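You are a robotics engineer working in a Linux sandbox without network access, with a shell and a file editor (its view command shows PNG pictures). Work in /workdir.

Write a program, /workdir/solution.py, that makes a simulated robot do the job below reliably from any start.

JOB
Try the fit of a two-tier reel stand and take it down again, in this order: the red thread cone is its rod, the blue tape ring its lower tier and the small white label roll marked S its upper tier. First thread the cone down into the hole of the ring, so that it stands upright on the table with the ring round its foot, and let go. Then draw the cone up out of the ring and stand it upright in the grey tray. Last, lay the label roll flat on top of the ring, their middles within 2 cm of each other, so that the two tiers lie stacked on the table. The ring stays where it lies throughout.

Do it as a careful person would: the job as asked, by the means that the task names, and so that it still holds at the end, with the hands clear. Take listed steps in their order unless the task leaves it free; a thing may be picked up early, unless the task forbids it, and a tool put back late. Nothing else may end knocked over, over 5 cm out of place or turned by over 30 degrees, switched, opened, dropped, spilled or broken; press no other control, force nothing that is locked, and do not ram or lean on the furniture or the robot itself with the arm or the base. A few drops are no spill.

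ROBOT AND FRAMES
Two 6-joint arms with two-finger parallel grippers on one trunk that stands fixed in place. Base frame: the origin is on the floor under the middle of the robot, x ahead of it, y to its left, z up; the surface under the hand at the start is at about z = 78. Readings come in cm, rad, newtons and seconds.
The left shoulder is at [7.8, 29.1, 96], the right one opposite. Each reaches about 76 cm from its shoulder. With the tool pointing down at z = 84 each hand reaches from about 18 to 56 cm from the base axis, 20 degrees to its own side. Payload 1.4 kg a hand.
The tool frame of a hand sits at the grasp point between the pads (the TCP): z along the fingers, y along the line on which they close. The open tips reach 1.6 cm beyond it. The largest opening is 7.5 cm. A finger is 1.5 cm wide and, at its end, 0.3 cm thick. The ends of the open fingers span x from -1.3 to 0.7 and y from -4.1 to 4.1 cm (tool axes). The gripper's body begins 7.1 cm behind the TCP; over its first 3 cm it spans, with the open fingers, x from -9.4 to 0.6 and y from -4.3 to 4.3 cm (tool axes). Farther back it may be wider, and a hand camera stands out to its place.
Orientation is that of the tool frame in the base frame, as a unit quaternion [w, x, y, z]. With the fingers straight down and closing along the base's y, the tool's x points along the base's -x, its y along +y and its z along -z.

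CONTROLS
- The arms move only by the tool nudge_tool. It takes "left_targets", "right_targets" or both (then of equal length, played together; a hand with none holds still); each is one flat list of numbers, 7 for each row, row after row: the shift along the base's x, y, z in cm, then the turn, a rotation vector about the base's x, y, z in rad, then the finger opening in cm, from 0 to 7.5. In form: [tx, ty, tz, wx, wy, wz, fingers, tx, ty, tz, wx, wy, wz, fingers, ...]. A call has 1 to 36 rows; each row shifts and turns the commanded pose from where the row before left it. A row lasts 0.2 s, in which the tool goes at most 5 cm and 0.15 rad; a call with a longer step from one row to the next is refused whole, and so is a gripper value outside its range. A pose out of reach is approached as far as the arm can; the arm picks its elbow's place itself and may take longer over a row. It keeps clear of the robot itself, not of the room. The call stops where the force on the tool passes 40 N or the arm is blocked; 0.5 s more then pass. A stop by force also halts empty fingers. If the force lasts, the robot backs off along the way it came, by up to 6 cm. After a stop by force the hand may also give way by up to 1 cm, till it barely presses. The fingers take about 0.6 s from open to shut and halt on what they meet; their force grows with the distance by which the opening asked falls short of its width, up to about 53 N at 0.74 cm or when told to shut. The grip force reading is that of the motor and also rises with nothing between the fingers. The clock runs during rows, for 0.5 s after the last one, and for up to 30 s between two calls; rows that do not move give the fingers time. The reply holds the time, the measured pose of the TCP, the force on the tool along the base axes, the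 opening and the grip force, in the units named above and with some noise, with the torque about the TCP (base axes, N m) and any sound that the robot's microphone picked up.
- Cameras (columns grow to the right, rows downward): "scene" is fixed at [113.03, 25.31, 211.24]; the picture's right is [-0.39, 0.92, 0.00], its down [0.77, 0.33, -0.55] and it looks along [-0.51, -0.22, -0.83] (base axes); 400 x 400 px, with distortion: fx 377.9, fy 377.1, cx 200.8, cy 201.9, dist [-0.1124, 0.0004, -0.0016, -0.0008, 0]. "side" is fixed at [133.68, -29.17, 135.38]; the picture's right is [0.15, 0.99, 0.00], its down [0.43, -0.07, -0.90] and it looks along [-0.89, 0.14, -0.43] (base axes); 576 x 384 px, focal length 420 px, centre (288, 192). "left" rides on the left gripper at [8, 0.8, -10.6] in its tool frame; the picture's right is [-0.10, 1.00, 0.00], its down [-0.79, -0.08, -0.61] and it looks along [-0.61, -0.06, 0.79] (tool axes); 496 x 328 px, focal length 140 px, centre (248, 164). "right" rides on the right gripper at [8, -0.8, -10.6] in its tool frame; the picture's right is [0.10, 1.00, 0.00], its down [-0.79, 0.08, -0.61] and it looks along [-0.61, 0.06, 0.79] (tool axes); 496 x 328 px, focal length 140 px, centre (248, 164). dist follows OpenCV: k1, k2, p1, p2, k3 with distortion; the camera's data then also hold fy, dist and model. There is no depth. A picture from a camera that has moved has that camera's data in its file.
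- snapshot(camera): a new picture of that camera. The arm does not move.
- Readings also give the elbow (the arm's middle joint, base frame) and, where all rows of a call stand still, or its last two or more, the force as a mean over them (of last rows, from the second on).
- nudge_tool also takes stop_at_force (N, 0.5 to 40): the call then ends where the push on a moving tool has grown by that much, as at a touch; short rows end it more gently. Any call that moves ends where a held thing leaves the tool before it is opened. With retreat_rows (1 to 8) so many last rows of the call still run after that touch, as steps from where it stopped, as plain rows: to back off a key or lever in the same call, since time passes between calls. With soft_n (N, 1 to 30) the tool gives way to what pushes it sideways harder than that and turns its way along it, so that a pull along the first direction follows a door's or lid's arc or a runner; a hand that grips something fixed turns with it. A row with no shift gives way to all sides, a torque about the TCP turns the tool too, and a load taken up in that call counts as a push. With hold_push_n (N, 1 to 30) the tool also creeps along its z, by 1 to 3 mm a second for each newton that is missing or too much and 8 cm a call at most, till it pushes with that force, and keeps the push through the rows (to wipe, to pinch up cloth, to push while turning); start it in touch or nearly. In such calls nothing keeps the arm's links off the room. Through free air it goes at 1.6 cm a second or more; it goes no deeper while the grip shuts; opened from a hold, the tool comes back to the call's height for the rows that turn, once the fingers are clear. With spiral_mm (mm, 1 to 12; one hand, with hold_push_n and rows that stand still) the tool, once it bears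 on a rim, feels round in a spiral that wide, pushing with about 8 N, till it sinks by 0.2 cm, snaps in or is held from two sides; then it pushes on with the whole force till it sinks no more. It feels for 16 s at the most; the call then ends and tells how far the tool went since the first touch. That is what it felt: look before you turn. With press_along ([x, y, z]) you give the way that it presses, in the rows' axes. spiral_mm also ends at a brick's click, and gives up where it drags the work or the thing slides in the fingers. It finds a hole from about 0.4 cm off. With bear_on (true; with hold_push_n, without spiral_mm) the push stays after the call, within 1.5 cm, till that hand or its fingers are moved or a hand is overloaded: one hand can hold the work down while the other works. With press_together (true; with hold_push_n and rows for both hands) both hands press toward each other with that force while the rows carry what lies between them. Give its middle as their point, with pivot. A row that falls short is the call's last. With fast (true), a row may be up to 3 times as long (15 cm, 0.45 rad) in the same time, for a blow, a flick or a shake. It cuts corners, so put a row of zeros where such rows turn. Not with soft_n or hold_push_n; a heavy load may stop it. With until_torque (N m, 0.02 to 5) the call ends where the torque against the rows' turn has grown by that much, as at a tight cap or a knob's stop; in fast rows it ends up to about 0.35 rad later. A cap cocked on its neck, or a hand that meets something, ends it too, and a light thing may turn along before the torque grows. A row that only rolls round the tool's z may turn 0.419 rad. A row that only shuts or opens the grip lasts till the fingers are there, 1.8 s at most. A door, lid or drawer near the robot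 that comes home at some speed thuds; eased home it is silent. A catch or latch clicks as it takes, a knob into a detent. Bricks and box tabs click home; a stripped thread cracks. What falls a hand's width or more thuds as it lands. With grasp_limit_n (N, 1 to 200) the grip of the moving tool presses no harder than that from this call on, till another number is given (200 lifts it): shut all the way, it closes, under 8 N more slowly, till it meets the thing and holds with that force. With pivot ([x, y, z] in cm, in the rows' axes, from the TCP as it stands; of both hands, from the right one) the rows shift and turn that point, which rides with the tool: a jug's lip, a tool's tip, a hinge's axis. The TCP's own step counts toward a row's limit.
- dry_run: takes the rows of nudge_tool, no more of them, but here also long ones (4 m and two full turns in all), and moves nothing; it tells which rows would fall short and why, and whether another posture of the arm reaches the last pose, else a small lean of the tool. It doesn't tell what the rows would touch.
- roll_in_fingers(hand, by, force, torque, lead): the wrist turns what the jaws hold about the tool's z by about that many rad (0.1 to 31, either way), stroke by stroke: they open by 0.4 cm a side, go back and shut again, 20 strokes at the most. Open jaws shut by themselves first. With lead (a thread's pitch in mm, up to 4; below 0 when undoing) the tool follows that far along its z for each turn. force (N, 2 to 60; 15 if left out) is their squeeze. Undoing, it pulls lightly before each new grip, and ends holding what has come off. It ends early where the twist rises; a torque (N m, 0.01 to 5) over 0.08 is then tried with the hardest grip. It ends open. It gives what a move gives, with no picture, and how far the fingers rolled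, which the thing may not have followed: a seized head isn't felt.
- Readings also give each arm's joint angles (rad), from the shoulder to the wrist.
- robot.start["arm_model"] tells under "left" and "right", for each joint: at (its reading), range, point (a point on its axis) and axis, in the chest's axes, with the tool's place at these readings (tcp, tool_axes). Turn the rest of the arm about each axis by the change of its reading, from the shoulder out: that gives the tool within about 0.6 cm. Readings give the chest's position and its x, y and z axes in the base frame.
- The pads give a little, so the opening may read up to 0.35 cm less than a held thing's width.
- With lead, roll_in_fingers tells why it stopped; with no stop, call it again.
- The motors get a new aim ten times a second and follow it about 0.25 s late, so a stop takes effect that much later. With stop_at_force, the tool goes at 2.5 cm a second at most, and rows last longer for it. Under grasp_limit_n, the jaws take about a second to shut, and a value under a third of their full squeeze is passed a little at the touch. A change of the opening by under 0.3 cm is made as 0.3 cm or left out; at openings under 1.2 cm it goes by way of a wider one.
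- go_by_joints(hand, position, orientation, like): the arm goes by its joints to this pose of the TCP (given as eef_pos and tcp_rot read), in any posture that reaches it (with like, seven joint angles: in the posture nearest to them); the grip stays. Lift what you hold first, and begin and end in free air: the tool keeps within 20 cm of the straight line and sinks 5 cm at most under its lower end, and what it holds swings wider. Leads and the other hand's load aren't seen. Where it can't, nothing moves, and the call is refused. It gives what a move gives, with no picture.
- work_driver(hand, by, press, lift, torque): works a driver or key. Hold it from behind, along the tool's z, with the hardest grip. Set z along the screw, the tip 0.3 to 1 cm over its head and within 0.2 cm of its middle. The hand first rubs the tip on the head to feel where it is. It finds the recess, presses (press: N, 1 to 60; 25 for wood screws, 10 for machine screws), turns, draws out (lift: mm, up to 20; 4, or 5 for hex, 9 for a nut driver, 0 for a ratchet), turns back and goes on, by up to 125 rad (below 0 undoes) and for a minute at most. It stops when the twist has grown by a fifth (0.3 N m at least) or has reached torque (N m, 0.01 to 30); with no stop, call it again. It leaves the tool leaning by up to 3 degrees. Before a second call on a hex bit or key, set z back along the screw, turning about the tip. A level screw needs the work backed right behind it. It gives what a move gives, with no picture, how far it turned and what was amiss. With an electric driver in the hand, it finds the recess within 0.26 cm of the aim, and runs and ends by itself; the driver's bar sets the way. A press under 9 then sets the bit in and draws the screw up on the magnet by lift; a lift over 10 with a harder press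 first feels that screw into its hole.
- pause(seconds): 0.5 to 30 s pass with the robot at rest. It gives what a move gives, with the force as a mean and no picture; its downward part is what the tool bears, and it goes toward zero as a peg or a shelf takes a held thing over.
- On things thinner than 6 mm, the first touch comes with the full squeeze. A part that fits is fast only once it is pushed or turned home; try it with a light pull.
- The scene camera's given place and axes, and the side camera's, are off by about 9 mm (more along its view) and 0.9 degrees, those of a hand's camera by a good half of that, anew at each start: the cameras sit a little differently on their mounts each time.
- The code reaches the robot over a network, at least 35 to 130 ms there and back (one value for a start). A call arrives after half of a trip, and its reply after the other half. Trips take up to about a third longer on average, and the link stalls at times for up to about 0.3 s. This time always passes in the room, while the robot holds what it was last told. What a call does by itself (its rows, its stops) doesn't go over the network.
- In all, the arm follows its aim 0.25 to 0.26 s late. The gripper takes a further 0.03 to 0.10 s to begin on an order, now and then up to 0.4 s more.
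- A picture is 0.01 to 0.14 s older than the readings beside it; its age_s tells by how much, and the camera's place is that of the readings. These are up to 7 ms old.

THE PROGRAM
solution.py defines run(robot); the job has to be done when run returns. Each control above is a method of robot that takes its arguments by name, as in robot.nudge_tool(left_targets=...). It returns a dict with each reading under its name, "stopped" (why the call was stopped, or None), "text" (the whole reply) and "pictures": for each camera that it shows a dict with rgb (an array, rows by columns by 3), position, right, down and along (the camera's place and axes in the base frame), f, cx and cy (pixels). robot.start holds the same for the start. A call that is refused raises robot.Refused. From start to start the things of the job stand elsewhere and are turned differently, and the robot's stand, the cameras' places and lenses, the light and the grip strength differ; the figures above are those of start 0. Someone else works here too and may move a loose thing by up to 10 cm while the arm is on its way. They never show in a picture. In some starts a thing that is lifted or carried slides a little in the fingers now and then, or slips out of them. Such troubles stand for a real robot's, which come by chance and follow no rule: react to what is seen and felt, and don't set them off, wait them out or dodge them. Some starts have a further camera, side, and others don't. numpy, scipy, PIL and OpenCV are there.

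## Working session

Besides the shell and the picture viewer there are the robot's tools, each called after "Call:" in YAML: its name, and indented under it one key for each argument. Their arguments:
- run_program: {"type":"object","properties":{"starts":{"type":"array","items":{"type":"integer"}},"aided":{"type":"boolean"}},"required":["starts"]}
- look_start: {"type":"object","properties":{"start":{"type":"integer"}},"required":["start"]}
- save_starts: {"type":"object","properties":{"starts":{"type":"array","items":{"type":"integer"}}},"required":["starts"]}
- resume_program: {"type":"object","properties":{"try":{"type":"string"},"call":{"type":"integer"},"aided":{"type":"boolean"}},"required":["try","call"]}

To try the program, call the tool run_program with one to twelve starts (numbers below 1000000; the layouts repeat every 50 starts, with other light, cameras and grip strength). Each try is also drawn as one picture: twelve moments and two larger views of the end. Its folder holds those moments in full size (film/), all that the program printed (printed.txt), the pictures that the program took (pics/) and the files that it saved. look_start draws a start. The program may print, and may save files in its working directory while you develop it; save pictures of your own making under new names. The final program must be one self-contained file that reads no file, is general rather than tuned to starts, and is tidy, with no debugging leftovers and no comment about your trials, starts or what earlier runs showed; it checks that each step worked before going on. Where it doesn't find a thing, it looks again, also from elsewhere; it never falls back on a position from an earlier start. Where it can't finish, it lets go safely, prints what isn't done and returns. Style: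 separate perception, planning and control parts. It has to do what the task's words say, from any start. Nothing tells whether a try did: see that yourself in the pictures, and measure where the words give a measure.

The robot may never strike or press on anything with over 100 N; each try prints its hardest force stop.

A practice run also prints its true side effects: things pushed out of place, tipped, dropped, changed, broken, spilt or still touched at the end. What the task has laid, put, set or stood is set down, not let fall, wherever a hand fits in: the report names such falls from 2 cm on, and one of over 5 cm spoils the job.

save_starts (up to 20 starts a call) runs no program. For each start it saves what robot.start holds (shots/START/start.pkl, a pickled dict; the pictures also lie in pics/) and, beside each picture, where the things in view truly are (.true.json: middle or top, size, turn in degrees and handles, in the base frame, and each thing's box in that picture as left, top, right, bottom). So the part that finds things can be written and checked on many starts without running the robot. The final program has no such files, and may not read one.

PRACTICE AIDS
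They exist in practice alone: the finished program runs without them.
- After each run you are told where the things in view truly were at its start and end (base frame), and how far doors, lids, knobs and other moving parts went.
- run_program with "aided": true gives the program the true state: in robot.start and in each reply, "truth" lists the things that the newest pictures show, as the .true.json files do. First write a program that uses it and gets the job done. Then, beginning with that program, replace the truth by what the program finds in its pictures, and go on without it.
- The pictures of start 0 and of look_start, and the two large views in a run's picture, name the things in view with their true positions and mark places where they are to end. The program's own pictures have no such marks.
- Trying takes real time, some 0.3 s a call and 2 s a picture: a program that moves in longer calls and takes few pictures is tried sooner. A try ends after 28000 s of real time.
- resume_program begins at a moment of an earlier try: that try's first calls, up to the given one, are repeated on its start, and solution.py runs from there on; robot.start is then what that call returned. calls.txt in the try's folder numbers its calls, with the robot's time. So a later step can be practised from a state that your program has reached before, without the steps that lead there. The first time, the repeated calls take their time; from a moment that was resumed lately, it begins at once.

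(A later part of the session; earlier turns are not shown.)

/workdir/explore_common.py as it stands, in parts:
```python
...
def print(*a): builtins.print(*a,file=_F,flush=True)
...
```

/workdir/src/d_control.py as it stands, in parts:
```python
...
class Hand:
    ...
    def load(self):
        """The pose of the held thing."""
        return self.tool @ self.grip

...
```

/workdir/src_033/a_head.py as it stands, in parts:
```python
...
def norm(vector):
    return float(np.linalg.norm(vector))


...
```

```bash
cd /workdir && sed -n '284,480p' runs/034_start302/out.txt | cut -c1-230
```

```text
  saw thread cone [50.97 14.14 83.48] lean 0.4 sup 0.99 seen 0.88
  saw tape ring [48.39  4.6  77.87] lean 0.4 sup 0.99 seen 0.92
   level [-0.13 -0.05  0.4 ] sd [0.19 0.72 0.71] chi 0.41
LOOK 110 left tcp [51.27 14.02 95.09] err [-1.3 -0.7  0.8] 0.19 cone* [50.99 14.14 83.56] ax[-0.5  0.2] T[51.0, 13.7] z83.5 t0 | ring [48.43  4.62 78.  ] T[48.6, 4.1] z78.0 t0
 send [ 1.27  5.94 -0.16] moved [ 1.21  5.95 -0.05] lead [-1.74  0.79 -0.21] F [6.2, -1.0, 0.0] w 4.51 26.2   t 125.6
  saw thread cone [52.19 19.93 83.46] lean 0.8 sup 1.00 seen 0.88
LOOK 112 left tcp [52.44 19.93 95.  ] err [-1.3 -0.7  0.8] 0.19 cone* [52.19 19.93 83.46] ax[-0.6  0.4] T[52.2, 19.7] z83.5 t1
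 send [ 1.28  5.84 -0.06] moved [1.15 5.91 0.45] lead [-1.61  0.72 -0.71] F [-4.6, -0.3, -4.1] w 4.51 25.8   t 129.2
  saw thread cone [53.37 25.85 83.83] lean 1.0 sup 1.00 seen 0.88
LOOK 114 left tcp [53.53 25.83 95.41] err [-1.3 -0.7  0.8] 0.19 cone* [53.37 25.85 83.83] ax[-1.   0.2] T[53.4, 25.6] z84.0 t1
 send [ 1.42  5.88 -0.44] moved [ 1.61  5.84 -0.08] lead [-1.79  0.76 -1.07] F [-6.9, -0.2, -2.4] w 4.51 26.1   t 132.8
  saw thread cone [55.01 31.69 83.73] lean 1.1 sup 0.99 seen 0.88
LOOK 116 left tcp [55.19 31.69 95.29] err [-1.3 -0.7  0.8] 0.19 cone* [55.01 31.69 83.73] ax[-1.1  0.1] T[55.0, 31.4] z83.8 t1
 send [ 0.58  3.64 -0.33] moved [0.3  0.1  0.46] lead [0. 0. 0.] F [-1.1, -0.6, 0.0] w 0.99 0.0 stopped in row 1 (left hand): the held thing left the tool; the commanded pose is now the measured one  t 134.4
!! SETBACK the thread cone has slipped out of the fingers
 send [0. 0. 0.] moved [ 0.   -0.09  0.  ] lead [0.   0.09 0.  ] F [-0.2, -0.1, 0.9] w 7.5 0.0   t 136.1
 send [-2.14 -0.07  4.52] moved [-2.01 -0.07  3.51] lead [-0.13  0.09  1.01] F [0.1, 0.9, -2.6] w 7.5 0.0   t 139.1
 send [-4.   -0.14  4.  ] moved [-3.81 -0.15  4.66] lead [-0.32  0.1   0.35] F [4.6, 0.8, 2.1] w 7.5 0.1   t 141.0
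 send [-5.33 -0.27 -6.27] moved [-5.53 -0.27 -5.92] lead [-0.12  0.1  -0.  ] F [5.8, 0.9, 1.8] w 7.5 0.0   t 142.4
  saw thread cone [55.78 32.15 78.06] lean 0.9 sup 1.00 seen 1.00
   level [-0.34  0.64 -0.61] sd [0.33 1.25 1.69] chi 0.72
LOOK 122 left tcp [44.11 31.21 97.95] err [-1.3 -0.7  0.8] 0.19 cone [55.43 32.08 78.4 ] T[55.9, 32.2] z78.4 t0
== put thread cone tray tilt 24.06
 send [0. 0. 0.] moved [0.02 0.   0.04] lead [-0.15  0.09 -0.05] F [3.7, -0.1, 1.0] w 7.5 0.1   t 143.9
 send [ 5.29  0.52 -5.78] moved [ 4.94  0.47 -5.73] lead [ 0.21  0.14 -0.1 ] F [-7.7, -0.7, -2.4] w 7.5 0.1   t 146.0
  saw thread cone [55.79 32.28 78.05] lean 0.8 sup 1.00 seen 0.76
   level [-0.35  0.79  0.2 ] sd [0.27 1.24 1.59] chi 0.61
LOOK 125 left tcp [49.02 31.67 92.53] err [-1.1 -0.8  0.7] 0.46 cone [55.74 32.17 78.4 ] T[55.9, 32.2] z78.4 t0
guide to_go 9.66 aside 0.26 stall 0.0
 send [ 1.86  0.29 -1.66] moved [ 1.68  0.23 -1.57] lead [ 0.38  0.2  -0.19] F [-4.6, -0.2, -0.9] w 7.5 0.0   t 148.3
  saw thread cone [55.85 32.29 78.31] lean 0.6 sup 1.00 seen 0.78
   level [-0.09  0.59  0.18] sd [0.24 1.21 1.51] chi 0.25
LOOK 127 left tcp [50.65 31.87 90.98] err [-1.  -0.8  0.7] 0.5 cone [55.82 32.21 78.4 ] T[55.9, 32.2] z78.4 t0
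guide to_go 7.47 aside 0.18 stall 0.0
 send [ 0.93  0.16 -0.74] moved [ 1.03  0.13 -0.76] lead [ 0.28  0.23 -0.17] F [-5.3, -0.6, 0.2] w 7.5 0.0   t 149.6
  saw thread cone [55.87 32.3  78.36] lean 0.3 sup 0.95 seen 0.79
   level [-0.04  0.3   0.13] sd [0.24 1.22 1.5 ] chi 0.06
LOOK 129 left tcp [51.67 31.99 90.19] err [-0.9 -0.8  0.7] 0.52 cone [55.86 32.27 78.4 ] T[55.9, 32.2] z78.4 t0
guide to_go 6.21 aside 0.1 stall 0.0
 send [ 0.42  0.12 -0.43] moved [ 0.47  0.14 -0.33] lead [ 0.23  0.21 -0.27] F [-7.9, -0.4, -0.7] w 7.5 0.2   t 150.9
  saw thread cone [55.85 32.33 78.39] lean 0.5 sup 0.93 seen 0.80
   level [-0.01  0.4   0.21] sd [0.23 1.22 1.48] chi 0.1
LOOK 131 left tcp [52.1  32.15 89.83] err [-0.8 -0.9  0.6] 0.51 cone [55.86 32.29 78.4 ] T[55.9, 32.2] z78.4 t0
guide to_go 5.66 aside 0.05 stall 0.0
 send [ 0.39 -0.01 -0.46] moved [ 0.66  0.08 -0.44] lead [-0.04  0.13 -0.29] F [-4.5, -0.4, 0.4] w 7.5 0.0   t 152.2
  saw thread cone [55.82 32.29 78.45] lean 0.1 sup 0.99 seen 0.81
   level [ 0.05  0.02 -0.08] sd [0.22 1.21 1.43] chi 0.04
LOOK 133 left tcp [52.73 32.2  89.35] err [-0.8 -0.8  0.6] 0.5 cone [55.85 32.29 78.4 ] T[55.9, 32.2] z78.4 t0
guide to_go 4.86 aside 0.17 stall 0.0
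 send [ 0.76 -0.01 -1.  ] moved [ 0.68  0.01 -1.  ] lead [ 0.05  0.11 -0.28] F [-9.4, -0.7, -1.5] w 7.5 0.1   t 154.0
  saw thread cone [55.87 32.24 78.39] lean 0.3 sup 1.00 seen 0.81
   level [-0.01  0.23  0.23] sd [0.21 1.19 1.38] chi 0.06
LOOK 135 left tcp [53.42 32.15 88.34] err [-0.8 -0.9  0.6] 0.5 cone [55.89 32.22 78.4 ] T[55.9, 32.2] z78.4 t0
guide to_go 3.68 aside 0.1 stall 0.0
 send [ 1.78  0.04 -1.65] moved [ 1.81  0.08 -1.32] lead [ 0.02  0.06 -0.62] F [-6.6, -0.1, -0.5] w 7.5 0.0   t 156.2
  saw thread cone [55.88 32.25 78.42] lean 0.3 sup 1.00 seen 0.82
   level [ 0.02  0.19 -0.23] sd [0.2  1.18 1.31] chi 0.06
LOOK 137 left tcp [55.22 32.19 86.97] err [-0.8 -0.8  0.6] 0.49 cone [55.87 32.23 78.4 ] T[55.9, 32.2] z78.4 t0
guide to_go 1.43 aside 0.22 stall 0.0
 send [ 0.85  0.05 -1.17] moved [ 0.81  0.18 -1.37] lead [ 0.06 -0.07 -0.42] F [-5.3, -0.6, 0.7] w 7.5 0.1   t 157.8
  saw thread cone [55.87 32.32 78.46] lean 0.4 sup 1.00 seen 0.83
   level [ 0.06  0.11 -0.35] sd [0.19 1.17 1.29] chi 0.13
LOOK 139 left tcp [55.99 32.29 85.56] err [-0.8 -0.8  0.6] 0.47 cone [55.87 32.31 78.4 ] T[55.9, 32.2] z78.4 t0
guide to_go -0.11 aside 0.23 stall 0.0
 send [0. 0. 0.] moved [0.29 0.1  0.14] lead [-0.23 -0.17 -0.56] F [0.2, -0.4, 1.3] w 5.54 28.3   t 160.2
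  saw thread cone [55.87 32.34 78.46] lean 0.5 sup 1.00 seen 0.63
LOOK 141 left tcp [56.25 32.36 85.69] err [-0.8 -0.8  0.6] 0.47 cone* [55.87 32.34 78.46] ax[-0.5 -0.2] T[55.9, 32.2] z78.4 t0
guide to_go 4.94 aside 0.0 stall 0.0
 send [0.  0.  0.6] moved [0.02 0.03 0.05] lead [-0.24 -0.2  -0.  ] F [-3.8, -0.3, -1.0] w 5.54 27.9   t 161.3
guide to_go 4.89 aside 0.04 stall 0.55
 send [-0.02 -0.03  0.65] moved [-0.18 -0.05  0.06] lead [-0.08 -0.19  0.58] F [-1.4, 0.2, -2.1] w 5.54 28.0   t 162.4
guide to_go 4.83 aside 0.17 stall 1.14
 send [0.16 0.02 0.71] moved [-0.05 -0.01  0.77] lead [ 0.14 -0.16  0.52] F [-3.2, -0.2, -2.1] w 5.54 28.0   t 163.5
guide to_go 4.06 aside 0.22 stall 0.0
 send [0.21 0.03 1.2 ] moved [-0.08 -0.06  0.18] lead [ 0.43 -0.08  1.54] F [-5.7, 0.2, -3.7] w 5.54 27.9   t 165.1
guide to_go 3.88 aside 0.31 stall 1.02
 send [0.29 0.09 1.2 ] moved [0.54 0.3  1.87] lead [0. 0. 0.] F [-0.6, -0.6, 0.0] w 4.92 21.2 stopped in row 4 (left hand): the held thing left the tool; the commanded pose is now the measured one  t 166.7
!! SETBACK stopped in row 4 (left hand): the held thing left the tool; the commanded pose is now the measured one
 send [0. 0. 0.] moved [-0.07 -0.03 -0.04] lead [0.07 0.03 0.04] F [-0.4, -1.0, 0.2] w 4.92 28.5   t 168.1
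guide to_go 1.5 aside 0.0 stall 0.0
 send [0.  0.  0.6] moved [-0.15  0.06  0.07] lead [ 0.22 -0.03  0.57] F [-2.4, 0.0, 0.6] w 4.92 28.3   t 168.9
guide to_go 1.43 aside 0.16 stall 0.53
 send [ 0.15 -0.06  0.67] moved [-0.14 -0.12  0.36] lead [0.51 0.03 0.88] F [-1.0, -0.2, -2.7] w 4.92 28.8   t 170.0
guide to_go 1.07 aside 0.3 stall 0.84
 send [0.29 0.06 1.03] moved [0.14 0.08 0.62] lead [0.66 0.01 1.29] F [-3.1, 0.2, -3.1] w 4.92 28.7   t 171.1
guide to_go 0.45 aside 0.15 stall 0.0
 send [ 0.15 -0.02  0.45] moved [0.08 0.04 0.24] lead [ 0.73 -0.05  1.5 ] F [-1.5, -0.6, -4.5] w 4.92 28.7   t 172.0
guide to_go 0.21 aside 0.09 stall 0.21
 send [ 0.07 -0.06  0.21] moved [ 0.13 -0.1   0.08] lead [ 0.67 -0.01  1.63] F [-3.4, -0.1, -3.9] w 4.92 28.7   t 172.8
guide to_go 0.13 aside 0.07 stall 0.34
  saw thread cone [56.43 32.83 80.08] lean 2.2 sup 0.99 seen 0.80
LOOK 153 left tcp [56.47 32.5  89.94] err [-0.8 -0.8  0.6] 0.47 cone* [56.43 32.83 80.08] ax[-0.1 -2.2] T[56.5, 32.5] z79.6 t3
guide to_go 3.32 aside 0.0 stall 0.0
 send [0.  0.  0.6] moved [0.18 0.13 0.8 ] lead [ 0.49 -0.14  1.43] F [3.2, 0.4, -1.5] w 4.92 28.7   t 174.4
guide to_go 2.52 aside 0.22 stall 0.0
 send [-0.18 -0.13  1.2 ] moved [-0.13 -0.14  1.02] lead [ 0.44 -0.14  1.61] F [-0.5, -0.3, -3.7] w 4.92 28.5   t 175.9
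guide to_go 1.5 aside 0.05 stall 0.0
 send [-0.05  0.01  1.2 ] moved [-0.12 -0.05  1.33] lead [ 0.52 -0.08  1.48] F [-0.8, 0.0, -3.7] w 4.92 28.7   t 177.3
guide to_go 0.17 aside 0.09 stall 0.0
 send [0.07 0.06 0.17] moved [ 0.08 -0.01  0.36] lead [ 0.51 -0.01  1.29] F [-2.6, -0.8, -3.9] w 4.92 28.4   t 178.2
guide to_go -0.19 aside 0.07 stall 0.0
  saw thread cone [56.45 32.8  83.5 ] lean 2.5 sup 1.00 seen 0.80
LOOK 158 left tcp [56.46 32.42 93.43] err [-0.8 -0.8  0.6] 0.47 cone* [56.45 32.8  83.5 ] ax[ 0.3 -2.5] T[56.6, 32.6] z83.1 t3
 send [-0.49  1.66 -0.1 ] moved [-0.43  1.49  0.03] lead [0.45 0.16 1.16] F [-6.8, -0.8, -4.6] w 4.92 28.5   t 179.9
  saw thread cone [55.9  34.02 83.49] lean 1.4 sup 1.00 seen 0.80
LOOK 160 left tcp [55.96 33.87 93.43] err [-0.8 -0.8  0.6] 0.47 cone* [55.9  34.02 83.49] ax[ 0.7 -1.2] T[56.1, 33.8] z83.2 t2
 send [-0.42  1.31 -0.09] moved [-0.24  1.4   0.  ] lead [0.26 0.07 1.08] F [10.8, -0.1, 1.9] w 4.92 29.1   t 181.6
  saw thread cone [55.6  35.3  83.39] lean 1.1 sup 1.00 seen 0.80
LOOK 162 left tcp [55.66 35.24 93.36] err [-0.8 -0.8  0.6] 0.47 cone* [55.6  35.3  83.39] ax[ 0.8 -0.7] T[55.8, 35.1] z83.1 t2
survey tray [55.71 35.21 78.65] 0.81
survey tape ring [48.95  3.6  77.3 ] 0.96
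survey tray [55.2  34.72 78.35] 0.89
survey tape ring [49.12  3.13 78.34] 1.0
tray at [55.19 36.23 78.  ] 2 0
 send [-0.43  0.89  0.01] moved [-0.47  0.81  0.01] lead [0.3  0.15 1.07] F [11.4, -0.1, 1.3] w 4.92 28.5   t 184.2
  saw thread cone [55.07 36.1  83.36] lean 1.3 sup 1.00 seen 0.80
LOOK 166 left tcp [55.16 36.03 93.33] err [-0.8 -0.8  0.6] 0.47 cone* [55.07 36.1  83.36] ax[ 1.1 -0.8] T[55.2, 35.9] z83.1 t2
  saw thread cone [55.07 36.1  83.36] lean 1.3 sup 1.00 seen 0.80
LOOK 167 left tcp [55.16 36.03 93.33] err [-0.8 -0.8  0.6] 0.47 cone* [55.07 36.1  83.36] ax[ 1.1 -0.8] T[55.2, 35.9] z83.1 t2
guide to_go 4.96 aside 0.13 stall 0.0
 send [ 0.06  0.11 -1.18] moved [ 0.09  0.2  -0.96] lead [0.27 0.06 0.86] F [5.8, 0.0, -0.4] w 4.92 29.4   t 185.8
  saw thread cone [55.28 36.32 82.37] lean 1.0 sup 1.00 seen 0.80
LOOK 169 left tcp [55.24 36.22 92.34] err [-0.8 -0.8  0.6] 0.47 cone* [55.28 36.32 82.37] ax[ 0.3 -0.9] T[55.3, 36.1] z82.2 t1
guide to_go 3.97 aside 0.09 stall 0.0
 send [-0.02 -0.09 -0.6 ] moved [ 0.05  0.   -0.16] lead [ 0.2  -0.02  0.42] F [7.0, 0.2, 0.7] w 4.92 28.5   t 187.0
  saw thread cone [55.34 36.3  82.16] lean 0.9 sup 1.00 seen 0.80
LOOK 171 left tcp [55.27 36.21 92.13] err [-0.8 -0.8  0.6] 0.47 cone* [55.34 36.3  82.16] ax[ 0.2 -0.8] T[55.4, 36.1] z82.0 t1
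guide to_go 3.76 aside 0.1 stall 0.44
 send [-0.06 -0.08 -0.6 ] moved [-0.01  0.01 -0.28] lead [ 0.15 -0.11  0.09] F [-3.4, 0.0, -1.5] w 4.92 28.5   t 188.3
  saw thread cone [55.29 36.32 81.83] lean 1.0 sup 1.00 seen 0.71
LOOK 173 left tcp [55.23 36.21 91.81] err [-0.8 -0.8  0.6] 0.47 cone* [55.29 36.32 81.83] ax[ 0.3 -1. ] T[55.4, 36.2] z81.7 t1
guide to_go 3.43 aside 0.08 stall 0.77
 send [-0.03 -0.08 -0.6 ] moved [ 0.06 -0.1  -0.06] lead [ 0.06 -0.09 -0.44] F [5.4, 0.5, 0.9] w 4.92 28.8   t 189.6
 send [0.   0.   1.04] moved [-0.06  0.03  0.51] lead [ 0.12 -0.12  0.09] F [-5.2, -1.0, -3.6] w 4.92 28.8   t 190.7
touch at 3.37
!! SETBACK the thread cone does not come down
 send [0. 0. 0.] moved [0.01 0.   0.  ] lead [ 0.11 -0.12  0.09] F [-5.6, -0.9, -3.8] w 4.92 28.8   t 192.0
guide to_go 1.5 aside 0.0 stall 0.0
 send [0.  0.  0.6] moved [ 0.14 -0.03  0.72] lead [-0.03 -0.09 -0.03] F [-7.3, -1.2, -2.6] w 4.92 28.8   t 192.9
guide to_go 0.78 aside 0.14 stall 0.0
 send [-0.14  0.03  0.78] moved [-0.27  0.11  0.49] lead [ 0.1  -0.17  0.26] F [0.0, -0.4, -2.6] w 4.92 28.8   t 194.0
guide to_go 0.29 aside 0.15 stall 0.0
 send [ 0.13 -0.08  0.29] moved [ 0.1  -0.08  0.31] lead [ 0.13 -0.17  0.24] F [-2.2, -1.0, -2.8] w 4.92 28.4   t 194.8
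guide to_go -0.02 aside 0.03 stall 0.0
  saw thread cone [55.17 36.16 83.79] lean 1.1 sup 1.00 seen 0.80
LOOK 180 left tcp [55.2  36.06 93.76] err [-0.8 -0.8  0.6] 0.47 cone* [55.17 36.16 83.79] ax[ 0.7 -0.9] T[55.3, 36.2] z83.6 t1
survey tray [55.7  35.2  78.57] 0.85
survey tape ring [48.94  3.58 77.25] 0.96
survey tray [55.1  34.75 78.29] 0.9
survey tape ring [49.12  3.13 78.34] 1.0
tray at [55.19 36.24 78.  ] 2 0
  saw thread cone [55.17 36.19 83.78] lean 1.1 sup 1.00 seen 0.80
LOOK 183 left tcp [55.19 36.1  93.74] err [-0.8 -0.8  0.6] 0.47 cone* [55.17 36.19 83.78] ax[ 0.7 -0.8] T[55.3, 36.2] z83.6 t1
guide to_go 5.38 aside 0.05 stall 0.0
 send [ 0.03  0.05 -1.43] moved [ 0.04  0.08 -1.16] lead [ 0.12 -0.2  -0.03] F [1.9, 0.3, 0.5] w 4.92 28.3   t 198.1
  saw thread cone [55.19 36.25 82.58] lean 1.0 sup 1.00 seen 0.80
LOOK 185 left tcp [55.2  36.16 92.54] err [-0.8 -0.8  0.6] 0.47 cone* [55.19 36.25 82.58] ax[ 0.6 -0.8] T[55.3, 36.2] z82.4 t1
guide to_go 4.18 aside 0.03 stall 0.0
 send [ 0.02 -0.02 -0.71] moved [ 0.08  0.01 -0.39] lead [ 0.06 -0.23 -0.34] F [0.9, 0.2, 0.3] w 4.9 28.7   t 199.3
  saw thread cone [55.29 36.23 82.14] lean 1.0 sup 1.00 seen 0.80
LOOK 187 left tcp [55.27 36.13 92.11] err [-0.8 -0.8  0.6] 0.47 cone* [55.29 36.23 82.14] ax[ 0.4 -0.9] T[55.4, 36.2] z82.0 t1
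guide to_go 3.74 aside 0.06 stall 0.32
 send [-0.05  0.01 -0.6 ] moved [ 0.03  0.01 -0.44] lead [-0.02 -0.23 -0.51] F [2.2, 0.6, 0.8] w 4.9 29.2   t 200.7
  saw thread cone [55.28 36.19 81.66] lean 1.0 sup 1.00 seen 0.71
LOOK 189 left tcp [55.24 36.09 91.64] err [-0.8 -0.8  0.6] 0.47 cone* [55.28 36.19 81.66] ax[ 0.5 -0.9] T[55.4, 36.2] z81.5 t1
guide to_go 3.26 aside 0.07 stall 0.0
 send [-0.04  0.05 -0.6 ] moved [-0.12  0.   -0.83] lead [ 0.06 -0.18 -0.28] F [-4.5, -1.2, 0.2] w 4.9 28.1   t 201.9
  saw thread cone [54.97 36.22 80.8 ] lean 1.6 sup 0.99 seen 0.73
LOOK 191 left tcp [55.08 36.14 90.79] err [-0.8 -0.8  0.6] 0.47 cone* [54.97 36.22 80.8 ] ax[ 1.4 -0.8] T[55.1, 36.1] z80.6 t2
guide to_go 2.4 aside 0.1 stall 0.0
 send [ 0.1   0.01 -1.2 ] moved [ 0.38  0.04 -0.83] lead [-0.21 -0.22 -0.65] F [5.5, 1.2, 0.7] w 4.9 28.5   t 203.6
  saw thread cone [55.51 36.27 79.92] lean 1.0 sup 1.00 seen 0.71
LOOK 193 left tcp [55.45 36.17 89.9 ] err [-0.8 -0.8  0.6] 0.47 cone* [55.51 36.27 79.92] ax[ 0.3 -0.9] T[55.5, 36.2] z79.8 t1
guide to_go 1.52 aside 0.25 stall 0.0
 send [-0.25 -0.03 -1.5 ] moved [-0.31 -0.09 -1.37] lead [-0.16 -0.16 -0.78] F [8.8, 1.5, 2.9] w 4.9 28.8   t 205.2
  saw thread cone [55.16 36.2  78.49] lean 0.9 sup 1.00 seen 0.68
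LOOK 195 left tcp [55.11 36.11 88.5 ] err [-0.8 -0.8  0.6] 0.47 cone* [55.16 36.2  78.49] ax[ 0.6 -0.7] T[55.2, 36.1] z78.4 t1
guide to_go 0.09 aside 0.07 stall 0.0
 send [0. 0. 0.] moved [0.01 0.07 0.02] lead [-0.17 -0.23 -0.81] F [-1.0, 0.1, 0.0] w 7.5 0.1   t 207.3
 send [-2.12 -0.18  4.53] moved [-1.79 -0.18  3.63] lead [-0.49 -0.23  0.09] F [4.9, -0.2, 0.1] w 7.5 0.0   t 210.3
 send [-3.97 -0.5   4.  ] moved [-3.78 -0.51  4.34] lead [-0.68 -0.22 -0.25] F [4.2, -0.2, 0.6] w 7.5 0.0   t 212.2
 send [-5.27 -0.63  1.51] moved [-5.51 -0.58  1.78] lead [-0.44 -0.28 -0.52] F [7.0, 1.5, 3.1] w 7.5 0.0   t 213.2
  saw thread cone [55.1  35.89 78.28] lean 1.5 sup 1.00 seen 0.76
   level [-0.12  0.41  1.4 ] sd [0.37 1.32 3.8 ] chi 0.26
LOOK 200 left tcp [43.93 34.8  98.12] err [-0.8 -0.8  0.6] 0.47 cone [55.07 35.83 78.4 ] T[55.1, 36.2] z78.4 t0
survey tray [55.63 35.15 78.08] 1.0
survey tape ring [48.93  3.57 77.24] 0.95
survey tray [55.05 34.75 78.25] 0.92
survey tape ring [49.14  3.14 78.35] 1.0
tray at [55.13 36.2  78.  ] 2 0
placed? True [-0.31 -0.2 ]
 send [-13.79   8.42   5.41] moved [-13.54   8.33   5.1 ] lead [-0.7  -0.19 -0.21] F [0.9, -1.2, -3.3] w 7.5 0.0   t 216.9
 send [18.31 12.94  1.  ] moved [18.33 12.52  1.64] lead [ 0.28  0.27 -0.4 ] F [-0.7, 0.2, 3.0] w 7.5 0.0   t 219.9
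mount [ 0.9   0.36 -0.79] [ 0.35 -0.25 -0.23] 0.96
 send [-8.05 27.68 -5.93] moved [-7.91 27.44 -6.31] lead [ 0.15  0.51 -0.02] F [-4.2, -3.8, -2.8] w 7.5 0.0   t 223.2
  saw tape ring [48.12  5.26 78.76] lean 4.3 sup 1.00 seen 1.00
   level [0.76 4.24 0.54] sd [0.22 0.8  0.8 ] chi 0.94
```

```bash
cd /workdir && cat > trayh.py <<'E'
import glob,pickle,numpy as np,sys
W=[];I=[];EXP=[];OFF=[]
for run in sys.argv[1:]:
  for d in sorted(glob.glob(f'runs/{run}_start*')):
    st,log=pickle.load(open(d+'/log.pkl','rb'))
    T={t['name']:t for t in st.get('truth',[])};op=7.5;rows=[];tp=0;exp=0
    for i,(n,k,r) in enumerate(log):
        for t in r.get('truth',[]): T[t['name']]=t
        if n=='nudge_tool' and 'left_targets' in k: op=k['left_targets'][-1]
        if op>0 or 'thread cone' not in T: tp=r['time_s']; continue
        tr=T.get('sorting tray') or T.get('label tray')
        if not tr: continue
        c=np.array(T['thread cone']['centre']); tc=np.array(tr.get('centre',tr.get('top')))
        a=np.radians(tr.get('turn',tr.get('turned',tr.get('yaw',0))))
        dx=c[:2]-tc[:2]; loc=np.abs([dx[0]*np.cos(a)+dx[1]*np.sin(a),-dx[0]*np.sin(a)+dx[1]*np.cos(a)])
        b=loc-[10,7]; sd=np.linalg.norm(np.maximum(b,0))+min(b.max(),0)
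        z=c[2]-5.9
        if sd<0 and z-78.4>5.0: exp+=r['time_s']-tp
        tp=r['time_s']
        if n=='nudge_tool' and sd<6.5:
            rows.append(f"{sd:.1f}:{z-82:.1f}")
            if abs(sd)<3.4: W.append(z-82)
            elif sd<0 and z>82: I.append(z-78.4)
    EXP.append(exp)
    print(d[5:],'exp %.0f'%exp,' '.join(rows[:9]))
W=np.array(W);I=np.array(I)
print('over wall: clearance mean %.2f sd %.2f min %.1f max %.1f'%(W.mean(),W.std(),W.min(),W.max()),'| inside: max fall %.1f, >5: %d of %d'%(I.max(),(I>5).sum(),len(I)),'exposure mean %.1f s'%np.mean(EXP))
E
python3 - <<'E'
import pickle
st,log=pickle.load(open('/workdir/runs/034_start302/log.pkl','rb'))
for t in st['truth']: print(t)
print(log[116][2]['text'][:1500])
E
```

```text
{'name': 'thread cone', 'centre': [48.9, 17.4, 83.9], 'size': [6.8, 6.8, 11.8], 'yaw': -85.0, 'tilt': 0, 'foot_top_z': [78.0, 89.8]}
{'name': 'olive table leaf', 'top': [51.5, -3.0, 78.0], 'size': [118.0, 25.6], 'yaw': -90.0}
{'name': 'label tray', 'top': [54.7, 35.8, 78.4], 'size': [19.4, 13.4], 'yaw': -132.0}
{'name': 'label roll', 'centre': [43.0, -13.0, 80.9], 'size': [8.9, 9.0, 5.8], 'yaw': -31.0, 'tilt': 0, 'foot_top_z': [78.0, 83.8]}
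{'name': 'masking tape', 'centre': [48.6, 4.1, 79.2], 'size': [11.2, 11.2, 2.5], 'yaw': -90.0, 'tilt': 0, 'foot_top_z': [78.0, 80.5]}
{'name': 'sorting tray', 'centre': [54.7, 35.8, 80.0], 'size': [20.0, 14.0, 4.0], 'yaw': -132.0, 'tilt': 0, 'foot_top_z': [78.0, 82.0]}
time_s: 134.4
left_eef_pos: [55.49, 31.79, 95.56]
left_tcp_rot: [0.214, -0.023, 0.976, -0.009]
left_wrist_force: [-1.1, -0.6, 0.0]
left_wrist_torque: [0.0, 0.02, 0.08]
left_gripper_width: 0.99
left_grasp_force: 0.0
left_joint angles: [-0.045, 0.67, 0.0, 1.04, 1.0, 1.543, 0.007]
left_elbow: [24.42, 30.8, 116.71]
right_eef_pos: [29.51, -42.95, 102.92]
right_tcp_rot: [0.166, 0.244, 0.954, -0.044]
right_wrist_force: [0.2, 0.2, -0.6]
right_wrist_torque: [-0.03, 0.0, 0.02]
right_gripper_width: 7.5
right_grasp_force: 0.0
right_joint angles: [-0.501, -0.148, 0.0, 1.765, 1.18, 1.574, 0.0]
right_elbow: [4.29, -29.09, 122.1]
left joints allow a turn about the tool's z of: [2.094, -2.094]
chest position: [0.0, 0.0, 96.0]
chest axes: [[1.0, 0.0, 0.0], [0.0, 1.0, 0.0], [0.0, 0.0, 1.0]]
stopped in row 1 (left hand): the held thing left the tool; the commanded pose is now the measured one
```

```bash
cd /workdir && python3 trayh.py 020 023 028 032
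```

```text
Traceback (most recent call last):
  File "/workdir/trayh.py", line 10, in <module>
    if op>0 or 'thread cone' not in T: tp=r['time_s']; continue
                                          ~^^^^^^^^^^
KeyError: 'time_s'
```

```bash
cd /workdir && sed -i "s/        for t in r.get('truth',\[\]): T\[t\['name'\]\]=t/        for t in r.get('truth',[]): T[t['name']]=t\n        if 'time_s' not in r: continue/" trayh.py && python3 trayh.py 020 023 028 032
```

```text
020_start101 exp 6 6.3:1.6 0.9:1.7 -4.3:2.5 -5.6:1.6 -6.4:0.9 -6.5:-0.1 -6.5:-0.6 -6.5:-1.2 -6.5:-2.5
020_start105 exp 12 5.1:1.7 -0.7:1.8 -6.4:1.6 -5.6:1.8 -6.7:2.5 -6.6:1.0 -7.0:0.8 -6.9:0.0 -6.7:-0.8
020_start27 exp 9 3.2:1.7 -2.6:1.8 -5.5:1.7 -6.3:1.8 -7.0:0.7 -6.9:0.5 -6.9:0.2 -6.9:-0.6 -6.9:-1.5
020_start28 exp 9 4.8:1.9 -1.0:1.6 -5.8:1.8 -5.9:1.8 -6.3:0.7 -6.3:0.2 -6.2:0.0 -6.3:-0.5 -6.2:-1.1
020_start29 exp 12 5.2:2.0 -0.4:2.0 -5.8:1.6 -5.5:1.5 -5.8:1.7 -6.1:0.5 -6.1:-0.2 -6.3:-1.0 -6.1:-1.7
020_start50 exp 9 2.8:1.5 -2.7:1.8 -6.1:1.5 -6.4:1.5 -6.9:0.2 -6.5:-0.1 -6.9:-0.7 -6.9:-1.3 -7.0:-2.7
020_start53 exp 6 4.8:1.7 -0.7:1.7 -5.8:1.3 -6.7:1.6 -6.9:1.3 -6.8:0.7 -6.9:0.1 -6.9:-0.5 -6.9:-1.3
020_start56 exp 12 5.9:2.1 3.4:1.3 1.5:1.3 5.8:1.3 5.0:1.6 -1.0:1.8 -5.8:1.7 -5.9:1.7 -6.7:1.8
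020_start57 exp 8 2.2:2.0 -2.6:1.9 -6.9:1.8 -6.1:1.6 -6.3:0.8 -6.6:0.5 -6.7:0.3 -6.7:-0.4 -6.6:-1.1
020_start58 exp 3 6.0:1.4 0.4:1.5 -4.6:1.4 -6.3:1.6 -6.6:1.4 -6.8:0.4 -7.0:0.3 -6.8:-0.3 -6.9:-0.8
020_start60 exp 9 4.7:1.6 -0.2:1.5 -5.2:1.8 -6.8:2.2 -6.9:0.4 -6.8:-0.5 -7.0:-1.1 -7.0:-2.0 -7.0:-2.7
020_start70 exp 11 2.0:1.7 -3.7:1.9 -6.4:1.6 -6.2:1.6 -5.7:1.7 -5.8:0.3 -5.5:0.0 -5.7:-0.7 -5.8:-1.7
023_start150 exp 9 3.2:1.9 -2.2:1.5 -6.1:1.5 -5.4:1.5 -6.3:-0.5 -6.2:-1.2 -6.2:-2.0 -6.1:-2.9 -6.2:-3.6
023_start156 exp 13 5.8:1.9 3.4:1.5 1.4:1.2 5.3:1.4 5.5:1.3 -0.4:2.0 -6.3:1.8 -6.2:1.7 -6.6:1.7
023_start161 exp 6 1.5:1.7 -4.6:1.5 -6.3:1.8 -7.0:0.6 -6.9:0.2 -6.9:0.0 -6.9:-0.3 -6.9:-0.7 -6.9:-1.7
023_start164 exp 9 5.8:-4.0 6.0:-4.0 6.0:-3.5 5.8:-2.4 5.8:-1.3 5.8:0.0 5.8:1.1 5.8:1.3 5.5:1.7
023_start167 exp 8 2.8:1.5 -3.3:2.4 -5.9:1.6 -6.6:1.2 -6.9:1.5 -6.7:0.7 -7.0:-0.3 -7.0:-0.8 -6.8:-1.4
023_start169 exp 4 6.0:-4.0 6.0:-4.0 6.4:-3.7 6.3:-3.4 5.9:-2.3 5.9:-1.1 6.0:0.1 6.0:1.3 5.7:2.3
023_start172 exp 11 5.0:1.8 -1.0:1.8 -6.8:2.0 -6.8:2.2 -6.7:1.9 -6.9:1.1 -6.6:0.4 -6.5:-0.1 -6.5:-0.9
023_start175 exp 10 1.0:1.7 -3.0:1.5 -6.4:1.5 -6.9:1.5 -7.0:0.7 -7.0:0.4 -6.8:0.3 -6.8:0.0 -7.0:-0.8
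023_start177 exp 9 2.7:1.7 -3.1:1.8 -6.6:1.7 -7.0:1.9 -6.9:0.7 -6.8:0.3 -6.8:-0.1 -6.9:-0.7 -6.9:-1.6
023_start179 exp 10 4.8:2.2 -0.6:1.7 -5.9:1.6 -6.4:1.5 -6.4:0.7 -6.5:-0.3 -6.5:-0.7 -6.5:-1.4 -6.5:-2.9
023_start53 exp 6 1.8:1.8 -3.2:1.7 -6.4:2.0 -6.8:1.4 -7.0:0.2 -7.0:-0.2 -6.9:-0.9 -6.9:-2.2 -6.9:-3.1
023_start58 exp 9 6.1:1.8 0.4:1.6 -4.8:1.6 -6.4:1.7 -6.6:1.5 -6.8:1.0 -6.9:0.9 -6.8:0.0 -6.8:-0.4
028_start201 exp 6 3.5:1.8 -1.6:2.6 -5.0:1.6 -5.8:0.5 -5.8:-0.2 -5.8:-0.7 -5.8:-0.9 -5.9:-1.1 -5.9:-0.3
028_start202 exp 7 3.8:1.5 -1.2:1.8 -5.5:1.9 -6.9:1.3 -6.7:1.4 -6.9:0.2 -6.5:-0.2 -6.9:-0.9 -6.8:-1.7
028_start205 exp 8 5.8:1.5 0.3:1.8 -5.4:1.8 -6.8:1.5 -5.8:2.4 -5.9:1.2 -5.6:0.5 -5.8:-0.3 -6.0:-0.9
028_start207 exp 12 3.5:2.2 -0.7:1.9 -5.1:1.9 -6.4:2.0 -6.9:1.6 -6.8:0.6 -6.8:-0.2 -6.8:-0.7 -6.8:-1.8
028_start209 exp 8 3.7:1.8 -1.1:1.1 -6.1:2.0 -6.4:2.4 -6.9:1.7 -6.9:1.2 -6.6:0.2 -6.5:-0.3 -6.5:-1.3
028_start211 exp 8 1.2:1.7 -4.7:1.7 -5.6:1.7 -6.3:2.5 -7.0:1.0 -6.9:0.7 -7.0:0.0 -6.9:-0.4 -7.0:-1.3
028_start212 exp 8 2.9:1.5 -1.1:1.6 -5.1:1.6 -5.7:2.0 -6.0:1.1 -5.9:0.4 -5.9:-0.3 -5.9:-0.7 -5.9:-1.1
028_start214 exp 9 6.3:1.8 5.3:1.4 3.0:1.3 5.9:1.2 4.1:1.7 -1.6:1.7 -6.5:1.5 -5.7:1.5 -6.0:0.4
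028_start218 exp 4 5.7:1.6 0.2:1.5 -5.5:1.6 -6.4:1.3 -6.6:0.0 -6.5:-0.5 -6.5:-1.1 -6.6:-2.1 -6.6:-3.3
028_start221 exp 5 5.1:2.0 0.2:1.5 -3.4:1.5 -5.2:1.3 -6.9:1.5 -6.0:1.4 -6.0:0.3 -5.9:0.1 -6.1:-0.6
028_start222 exp 5 5.3:1.6 -0.8:1.9 -6.0:1.3 -6.9:1.7 -6.7:1.0 -6.7:0.6 -6.7:0.1 -6.7:-0.4 -6.7:-1.0
028_start223 exp 6 5.2:1.5 0.2:1.6 -4.8:2.0 -6.5:1.4 -6.5:0.8 -5.3:1.5 -5.4:0.5 -5.4:0.4 -5.4:0.1
032_start250 exp 7 2.9:1.8 -2.8:1.7 -6.4:1.5 -6.9:1.4 -6.7:0.5 -6.9:-0.3 -6.9:-0.7 -6.9:-1.6 -6.8:-2.9
032_start253 exp 9 4.7:1.4 -0.7:1.6 -6.0:2.0 -6.5:1.7 -6.6:0.9 -6.7:0.1 -6.7:-0.7 -6.6:-1.6 -6.6:-2.9
032_start254 exp 10 5.8:1.5 -0.0:1.5 -5.3:2.6 -6.7:1.9 -6.8:1.0 -6.9:0.1 -6.9:-0.3 -6.9:-1.1 -6.9:-2.3
032_start259 exp 8 3.7:1.7 -1.4:1.6 -6.4:1.8 -6.3:2.3 -6.9:1.0 -6.8:0.2 -6.7:0.0 -6.7:-0.3 -6.7:-0.4
032_start260 exp 9 4.4:1.5 -0.5:1.6 -5.5:1.6 -7.0:2.1 -6.7:0.0 -6.6:-0.6 -6.7:-0.9 -6.6:-1.4 -6.6:-2.3
032_start261 exp 9 2.4:1.8 -3.1:1.8 -5.7:1.7 -6.4:1.6 -6.9:1.2 -6.8:0.3 -6.8:0.0 -6.8:-0.6 -6.8:-1.5
032_start262 exp 10 6.2:1.8 1.2:1.6 -3.4:1.6 -6.8:1.6 -6.8:1.9 -6.9:0.5 -7.0:0.3 -7.0:-0.1 -6.8:-0.9
032_start264 exp 9 3.9:1.7 -1.6:1.8 -6.2:1.6 -5.6:1.7 -5.1:1.3 -4.8:0.5 -5.1:-0.4 -5.0:-0.9 -5.1:-1.8
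032_start266 exp 8 4.9:1.7 0.1:2.0 -4.4:1.5 -6.3:1.5 -6.0:1.6 -5.5:0.8 -5.6:-0.1 -5.5:-0.7 -5.6:-1.7
032_start269 exp 4 6.0:-4.0 6.1:-4.0 6.4:-3.8 6.0:-3.2 6.0:-2.3 5.9:-1.0 5.9:-0.3 5.9:0.5 1.5:1.7
032_start273 exp 3 5.0:1.5 -0.2:1.4 -5.3:1.9 -6.3:0.9 -6.5:0.2 -6.5:-0.2 -6.5:-0.4 -6.6:-1.0 -6.4:-1.8
032_start277 exp 7 3.0:1.8 -2.7:1.6 -6.4:1.7 -6.7:0.9 -7.0:0.6 -7.0:0.1 -6.9:-0.6 -6.8:-1.4 -6.8:-2.8
over wall: clearance mean 1.69 sd 0.25 min 1.1 max 2.6 | inside: max fall 6.2, >5: 97 of 198 exposure mean 8.0 s
```

```bash
cd /workdir && n=$(grep -n "placed? True" runs/034_start312/out.txt | head -1 | cut -d: -f1); sed -n "$((n-6)),$((n+44))p" runs/034_start312/out.txt | cut -c1-200; echo ------; sed -n 145,186p runs/034_start302/out.txt | cut -c1-200
```

```text
 send [-4.34  4.05 -0.13] moved [-4.6   4.21  0.17] lead [-0.65  0.39 -1.11] F [3.8, -3.9, 2.8] w 7.47 0.1   t 66.0
  saw thread cone [42.8 -3.7 78.1] lean 4.3 sup 0.89 seen 0.64
   level [ 0.1  -2.55 -3.44] sd [0.35 2.46 2.39] chi 2.08
  saw tape ring [42.56 -3.47 78.01] lean 0.6 sup 0.99 seen 0.63
   level [ 0.01 -0.39 -0.51] sd [0.24 1.06 1.04] chi 0.3
LOOK 62 left tcp [34.19  4.11 98.25] err [-1.2  0.3  0.7] -0.15 cone [42.23 -3.25 78.  ] T[42.5, -3.4] z78.0 t0 | ring [42.53 -3.44 78.  ] T[42.6, -3.4] z78.0 t0
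placed? True [-0.29  0.2 ]
 send [-0.06  0.08 -0.25] moved [-0.13  0.17 -0.34] lead [-0.58  0.3  -1.01] F [2.9, -3.2, 0.5] w 7.47 0.1   t 66.8
  saw thread cone [42.8  -3.64 77.95] lean 3.3 sup 0.94 seen 0.61
   level [-0.05 -1.97 -2.63] sd [0.35 2.51 2.44] chi 1.12
LOOK 64 left tcp [34.01  4.31 97.85] err [-1.2  0.3  0.7] -0.15 cone [42.24 -3.17 78.  ] T[42.5, -3.4] z78.0 t0
== put thread cone tray tilt 24.06
 send [0. 0. 0.] moved [ 0.05 -0.03  0.06] lead [-0.63  0.34 -1.07] F [2.5, -1.7, 1.6] w 7.47 0.1   t 68.1
 send [ 3.64 -3.29 -1.84] moved [ 3.53 -3.28 -1.52] lead [-0.53  0.33 -1.39] F [-5.0, 4.6, -3.4] w 7.47 0.1   t 69.4
  saw thread cone [40.42 -0.97 78.5 ] lean 25.1 sup 0.90 seen 0.51
   level [-1.95 19.01 16.45] sd [0.38 2.37 2.28] chi 123.21
  saw tape ring [42.59 -3.37 77.97] lean 0.3 sup 0.98 seen 0.55
   level [-0.03 -0.3  -0.17] sd [0.21 1.4  1.26] chi 0.05
LOOK 67 left tcp [37.55  1.02 96.36] err [-1.2  0.3  0.7] -0.14 cone* [40.42 -0.96 78.52] ax[ 15.9 -18.4] T[42.5, -3.4] z78.0 t0 | ring [42.58 -3.35 78.  ] T[42.6, -3.4] z78.0 t0
!! SETBACK the thread cone has moved
 send [0. 0. 0.] moved [ 0.04 -0.03  0.06] lead [-0.56  0.36 -1.45] F [-4.8, 2.9, -2.1] w 7.47 0.1   t 71.0
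 send [-1.57  1.45  4.52] moved [-1.37  1.28  3.56] lead [-0.76  0.53 -0.49] F [0.8, 0.3, -2.9] w 7.47 0.0   t 73.9
 send [-2.95  2.71  4.  ] moved [-2.88  2.7   4.12] lead [-0.83  0.54 -0.61] F [0.7, -0.9, -1.5] w 7.47 0.1   t 75.7
 send [-0.27  0.89 -5.48] moved [-0.26  0.84 -4.97] lead [-0.84  0.58 -1.12] F [3.4, -3.5, 3.5] w 7.47 0.0   t 76.7
  saw thread cone [40.35 -0.96 78.72] lean 27.7 sup 0.85 seen 0.53
   level [-1.73 20.53 18.54] sd [0.53 4.64 4.  ] chi 57.93
LOOK 72 left tcp [33.02  5.84 99.11] err [-1.2  0.3  0.7] -0.14 cone* [40.35 -0.96 78.72] ax[ 17.8 -19.7] T[42.5, -3.4] z78.0 t0
== put thread cone tray tilt 24.06
 send [0. 0. 0.] moved [ 0.06 -0.03 -0.  ] lead [-0.9   0.61 -1.12] F [2.4, -3.9, 2.6] w 7.47 0.0   t 77.9
 send [ 7.23 -7.28 -2.53] moved [ 7.12 -6.98 -2.13] lead [-0.78  0.31 -1.53] F [-4.1, 4.0, -2.4] w 7.47 0.1   t 80.1
  saw thread cone [40.57 -0.92 78.55] lean 22.8 sup 0.81 seen 0.57
   level [-1.9  18.49 13.32] sd [0.35 1.98 1.9 ] chi 127.38
LOOK 75 left tcp [40.14 -1.16 96.93] err [-1.2  0.3  0.7] -0.14 cone* [40.57 -0.92 78.55] ax[ 13. -18.] T[42.5, -3.4] z78.0 t0
guide to_go 8.75 aside 2.05 stall 0.0
 send [-0.35 -0.35 -2.78] moved [-0.31 -0.39 -2.59] lead [-0.82  0.35 -1.72] F [-2.5, 2.0, -1.5] w 7.47 0.1   t 82.6
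  saw thread cone [42.54 -3.61 78.  ] lean 2.2 sup 0.75 seen 0.72
   level [-0.   -1.34 -1.68] sd [0.27 1.92 1.87] chi 0.81
  saw tape ring [42.44 -3.48 77.98] lean 0.1 sup 0.96 seen 0.68
   level [-0.02  0.14  0.02] sd [0.18 0.87 0.9 ] chi 0.02
LOOK 77 left tcp [39.81 -1.47 94.3 ] err [-1.1  0.4  0.7] -0.12 cone [42.21 -3.35 78.  ] T[42.5, -3.4] z78.0 t0 | ring [42.44 -3.5  78.  ] T[42.6, -3.4] z78.0 t0
!! SETBACK the thread cone has moved
 send [0. 0. 0.] moved [ 0.02 -0.08  0.05] lead [-0.84  0.42 -1.77] F [-2.4, 3.2, -0.4] w 7.47 0.0   t 84.1
 send [-1.46  1.39  4.58] moved [-1.43  1.37  3.35] lead [-0.86  0.44 -0.54] F [0.2, 0.0, -2.2] w 7.47 0.0   t 87.0
 send [-2.93  2.73  4.  ] moved [-2.56  2.46  4.44] lead [-1.23  0.71 -0.98] F [3.1, -3.2, 1.8] w 7.47 0.0   t 88.8
 send [-1.72  1.82 -4.14] moved [-1.91  1.83 -3.9 ] lead [-1.04  0.7  -1.22] F [4.2, -4.3, 2.5] w 7.47 0.1   t 89.9
  saw thread cone [42.71 -3.51 77.97] lean 2.7 sup 0.89 seen 0.63
   level [-0.03 -1.37 -2.27] sd [0.35 2.52 2.46] chi 0.79
LOOK 82 left tcp [33.9   4.16 98.2 ] err [-1.1  0.4  0.7] -0.12 cone [42.26 -3.19 78.  ] T[42.5, -3.4] z78.0 t0
== put thread cone tray tilt 24.06
 send [0. 0. 0.] moved [ 0.02 -0.03  0.01] lead [-1.06  0.73 -1.23] F [1.8, -3.9, 2.0] w 7.47 0.1   t 91.1
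 send [ 3.79 -3.15 -2.14] moved [ 3.46 -3.06 -1.87] lead [-0.73  0.64 -1.5 ] F [-6.9, 6.5, -3.5] w 7.47 0.1   t 92.5
------
 send [-3.65  3.05 -0.11] moved [-3.75  2.85  0.37] lead [-1.34  0.4  -0.7 ] F [5.8, -2.9, 2.8] w 7.5 0.0   t 62.6
  saw thread cone [49.02  3.89 77.65] lean 2.7 sup 0.92 seen 0.60
   level [-0.35 -1.38 -2.33] sd [0.37 2.19 2.93] chi 1.07
  saw tape ring [48.59  4.4  77.84] lean 0.5 sup 0.97 seen 0.63
   level [-0.16 -0.17 -0.5 ] sd [0.24 1.09 1.02] chi 0.41
LOOK 57 left tcp [40.54  9.75 98.66] err [-1.3 -0.8  0.8] 0.1 cone [48.16  4.43 78.  ] T[48.6, 3.9] z78.0 t0 | ring [48.47  4.47 78.  ] T[48.6, 4.1] z78.0 t0
placed? True [-0.31 -0.04]
 send [-1.78  0.38 -0.66] moved [-1.5   0.61 -0.82] lead [-1.62  0.17 -0.53] F [5.7, -2.3, 2.9] w 7.5 0.0   t 63.7
  saw thread cone [48.81  3.68 77.68] lean 3.0 sup 0.91 seen 0.63
   level [-0.32 -1.26 -2.68] sd [0.36 2.13 2.84] chi 1.25
LOOK 59 left tcp [38.88 10.32 97.7 ] err [-1.3 -0.8  0.8] 0.1 cone [47.88  4.22 78.  ] T[48.6, 3.9] z78.0 t0
== put thread cone tray tilt 24.06
 send [0. 0. 0.] moved [ 0.06 -0.02  0.03] lead [-1.69  0.19 -0.56] F [4.1, -1.7, 1.6] w 7.5 0.0   t 65.2
 send [ 3.69 -2.85 -1.66] moved [ 3.41 -2.68 -1.25] lead [-1.4   0.01 -0.97] F [-6.5, 5.3, -3.4] w 7.5 0.0   t 66.7
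  saw thread cone [45.8   5.78 78.42] lean 27.0 sup 0.92 seen 0.52
   level [-2.03 15.15 22.33] sd [0.43 2.44 3.13] chi 108.48
LOOK 62 left tcp [42.33  7.65 96.46] err [-1.3 -0.8  0.8] 0.1 cone* [45.8   5.78 78.42] ax[ 21.5 -14.6] T[48.6, 3.9] z78.0 t0
!! SETBACK the thread cone has moved
 send [0. 0. 0.] moved [ 0.05 -0.06  0.05] lead [-1.45  0.07 -1.02] F [-3.4, 3.2, -2.8] w 7.5 0.0   t 68.4
 send [-1.82  1.1   4.52] moved [-1.72  1.08  3.46] lead [-1.55  0.1   0.04] F [0.4, -1.0, -2.8] w 7.5 0.0   t 71.4
 send [-3.41  2.1   4.  ] moved [-3.36  2.04  4.41] lead [-1.6   0.15 -0.37] F [-1.2, 1.5, -3.8] w 7.5 0.0   t 73.2
 send [ 0.7   0.64 -6.01] moved [ 0.64  0.74 -5.77] lead [-1.54  0.05 -0.61] F [4.5, -1.9, 2.4] w 7.5 0.1   t 74.3
  saw thread cone [45.79  5.88 78.52] lean 29.4 sup 0.88 seen 0.57
   level [-1.93 16.44 24.39] sd [0.55 3.68 5.04] chi 56.16
LOOK 67 left tcp [37.88 11.45 98.57] err [-1.3 -0.8  0.8] 0.1 cone* [45.79  5.88 78.52] ax[ 23.3 -15.7] T[48.6, 3.9] z78.0 t0
== put thread cone tray tilt 24.06
 send [0. 0. 0.] moved [0.05 0.02 0.03] lead [-1.59  0.03 -0.63] F [3.1, -2.7, 2.2] w 7.5 0.1   t 75.8
 send [ 8.94 -5.64 -2.89] moved [ 8.84 -5.65 -2.49] lead [-1.49  0.05 -1.03] F [-7.3, 5.0, -2.8] w 7.5 0.2   t 78.2
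  saw thread cone [48.36  4.14 78.05] lean 1.0 sup 0.79 seen 0.74
   level [ 0.05 -0.84 -0.58] sd [0.29 1.41 1.69] chi 0.32
  saw tape ring [48.47  4.4  77.9 ] lean 0.2 sup 0.97 seen 0.66
   level [-0.1   0.23  0.09] sd [0.19 0.96 0.91] chi 0.15
LOOK 70 left tcp [46.7   5.86 96.12] err [-1.3 -0.7  0.9] 0.14 cone [48.31  4.26 78.  ] T[48.6, 3.9] z78.0 t0 | ring [48.48  4.38 78.  ] T[48.6, 4.1] z78.0 t0
!! SETBACK the thread cone has moved
 send [0. 0. 0.] moved [ 0.08 -0.04  0.04] lead [-1.57  0.09 -1.07] F [-4.5, 2.9, -2.0] w 7.5 0.1   t 80.2
 send [-1.89  1.06  4.51] moved [-1.79  0.97  3.36] lead [-1.66  0.18  0.08] F [0.7, 0.7, -1.3] w 7.5 0.1   t 83.3
 send [-3.44  2.05  4.  ] moved [-3.18  1.95  4.5 ] lead [-1.8   0.28 -0.42] F [6.4, -2.8, 3.1] w 7.5 0.1   t 85.1
 send [-1.1   0.96 -5.6 ] moved [-1.38  0.78 -5.36] lead [-1.52  0.46 -0.66] F [7.1, -4.2, 2.2] w 7.5 0.0   t 86.3
  saw thread cone [48.81  3.79 77.7 ] lean 2.4 sup 0.92 seen 0.61
   level [-0.3  -1.   -2.23] sd [0.36 2.14 2.86] chi 0.88
LOOK 75 left tcp [40.28  9.55 98.58] err [-1.3 -0.7  0.9] 0.14 cone [48.02  4.23 78.  ] T[48.6, 3.9] z78.0 t0
== put thread cone tray tilt 24.06
```

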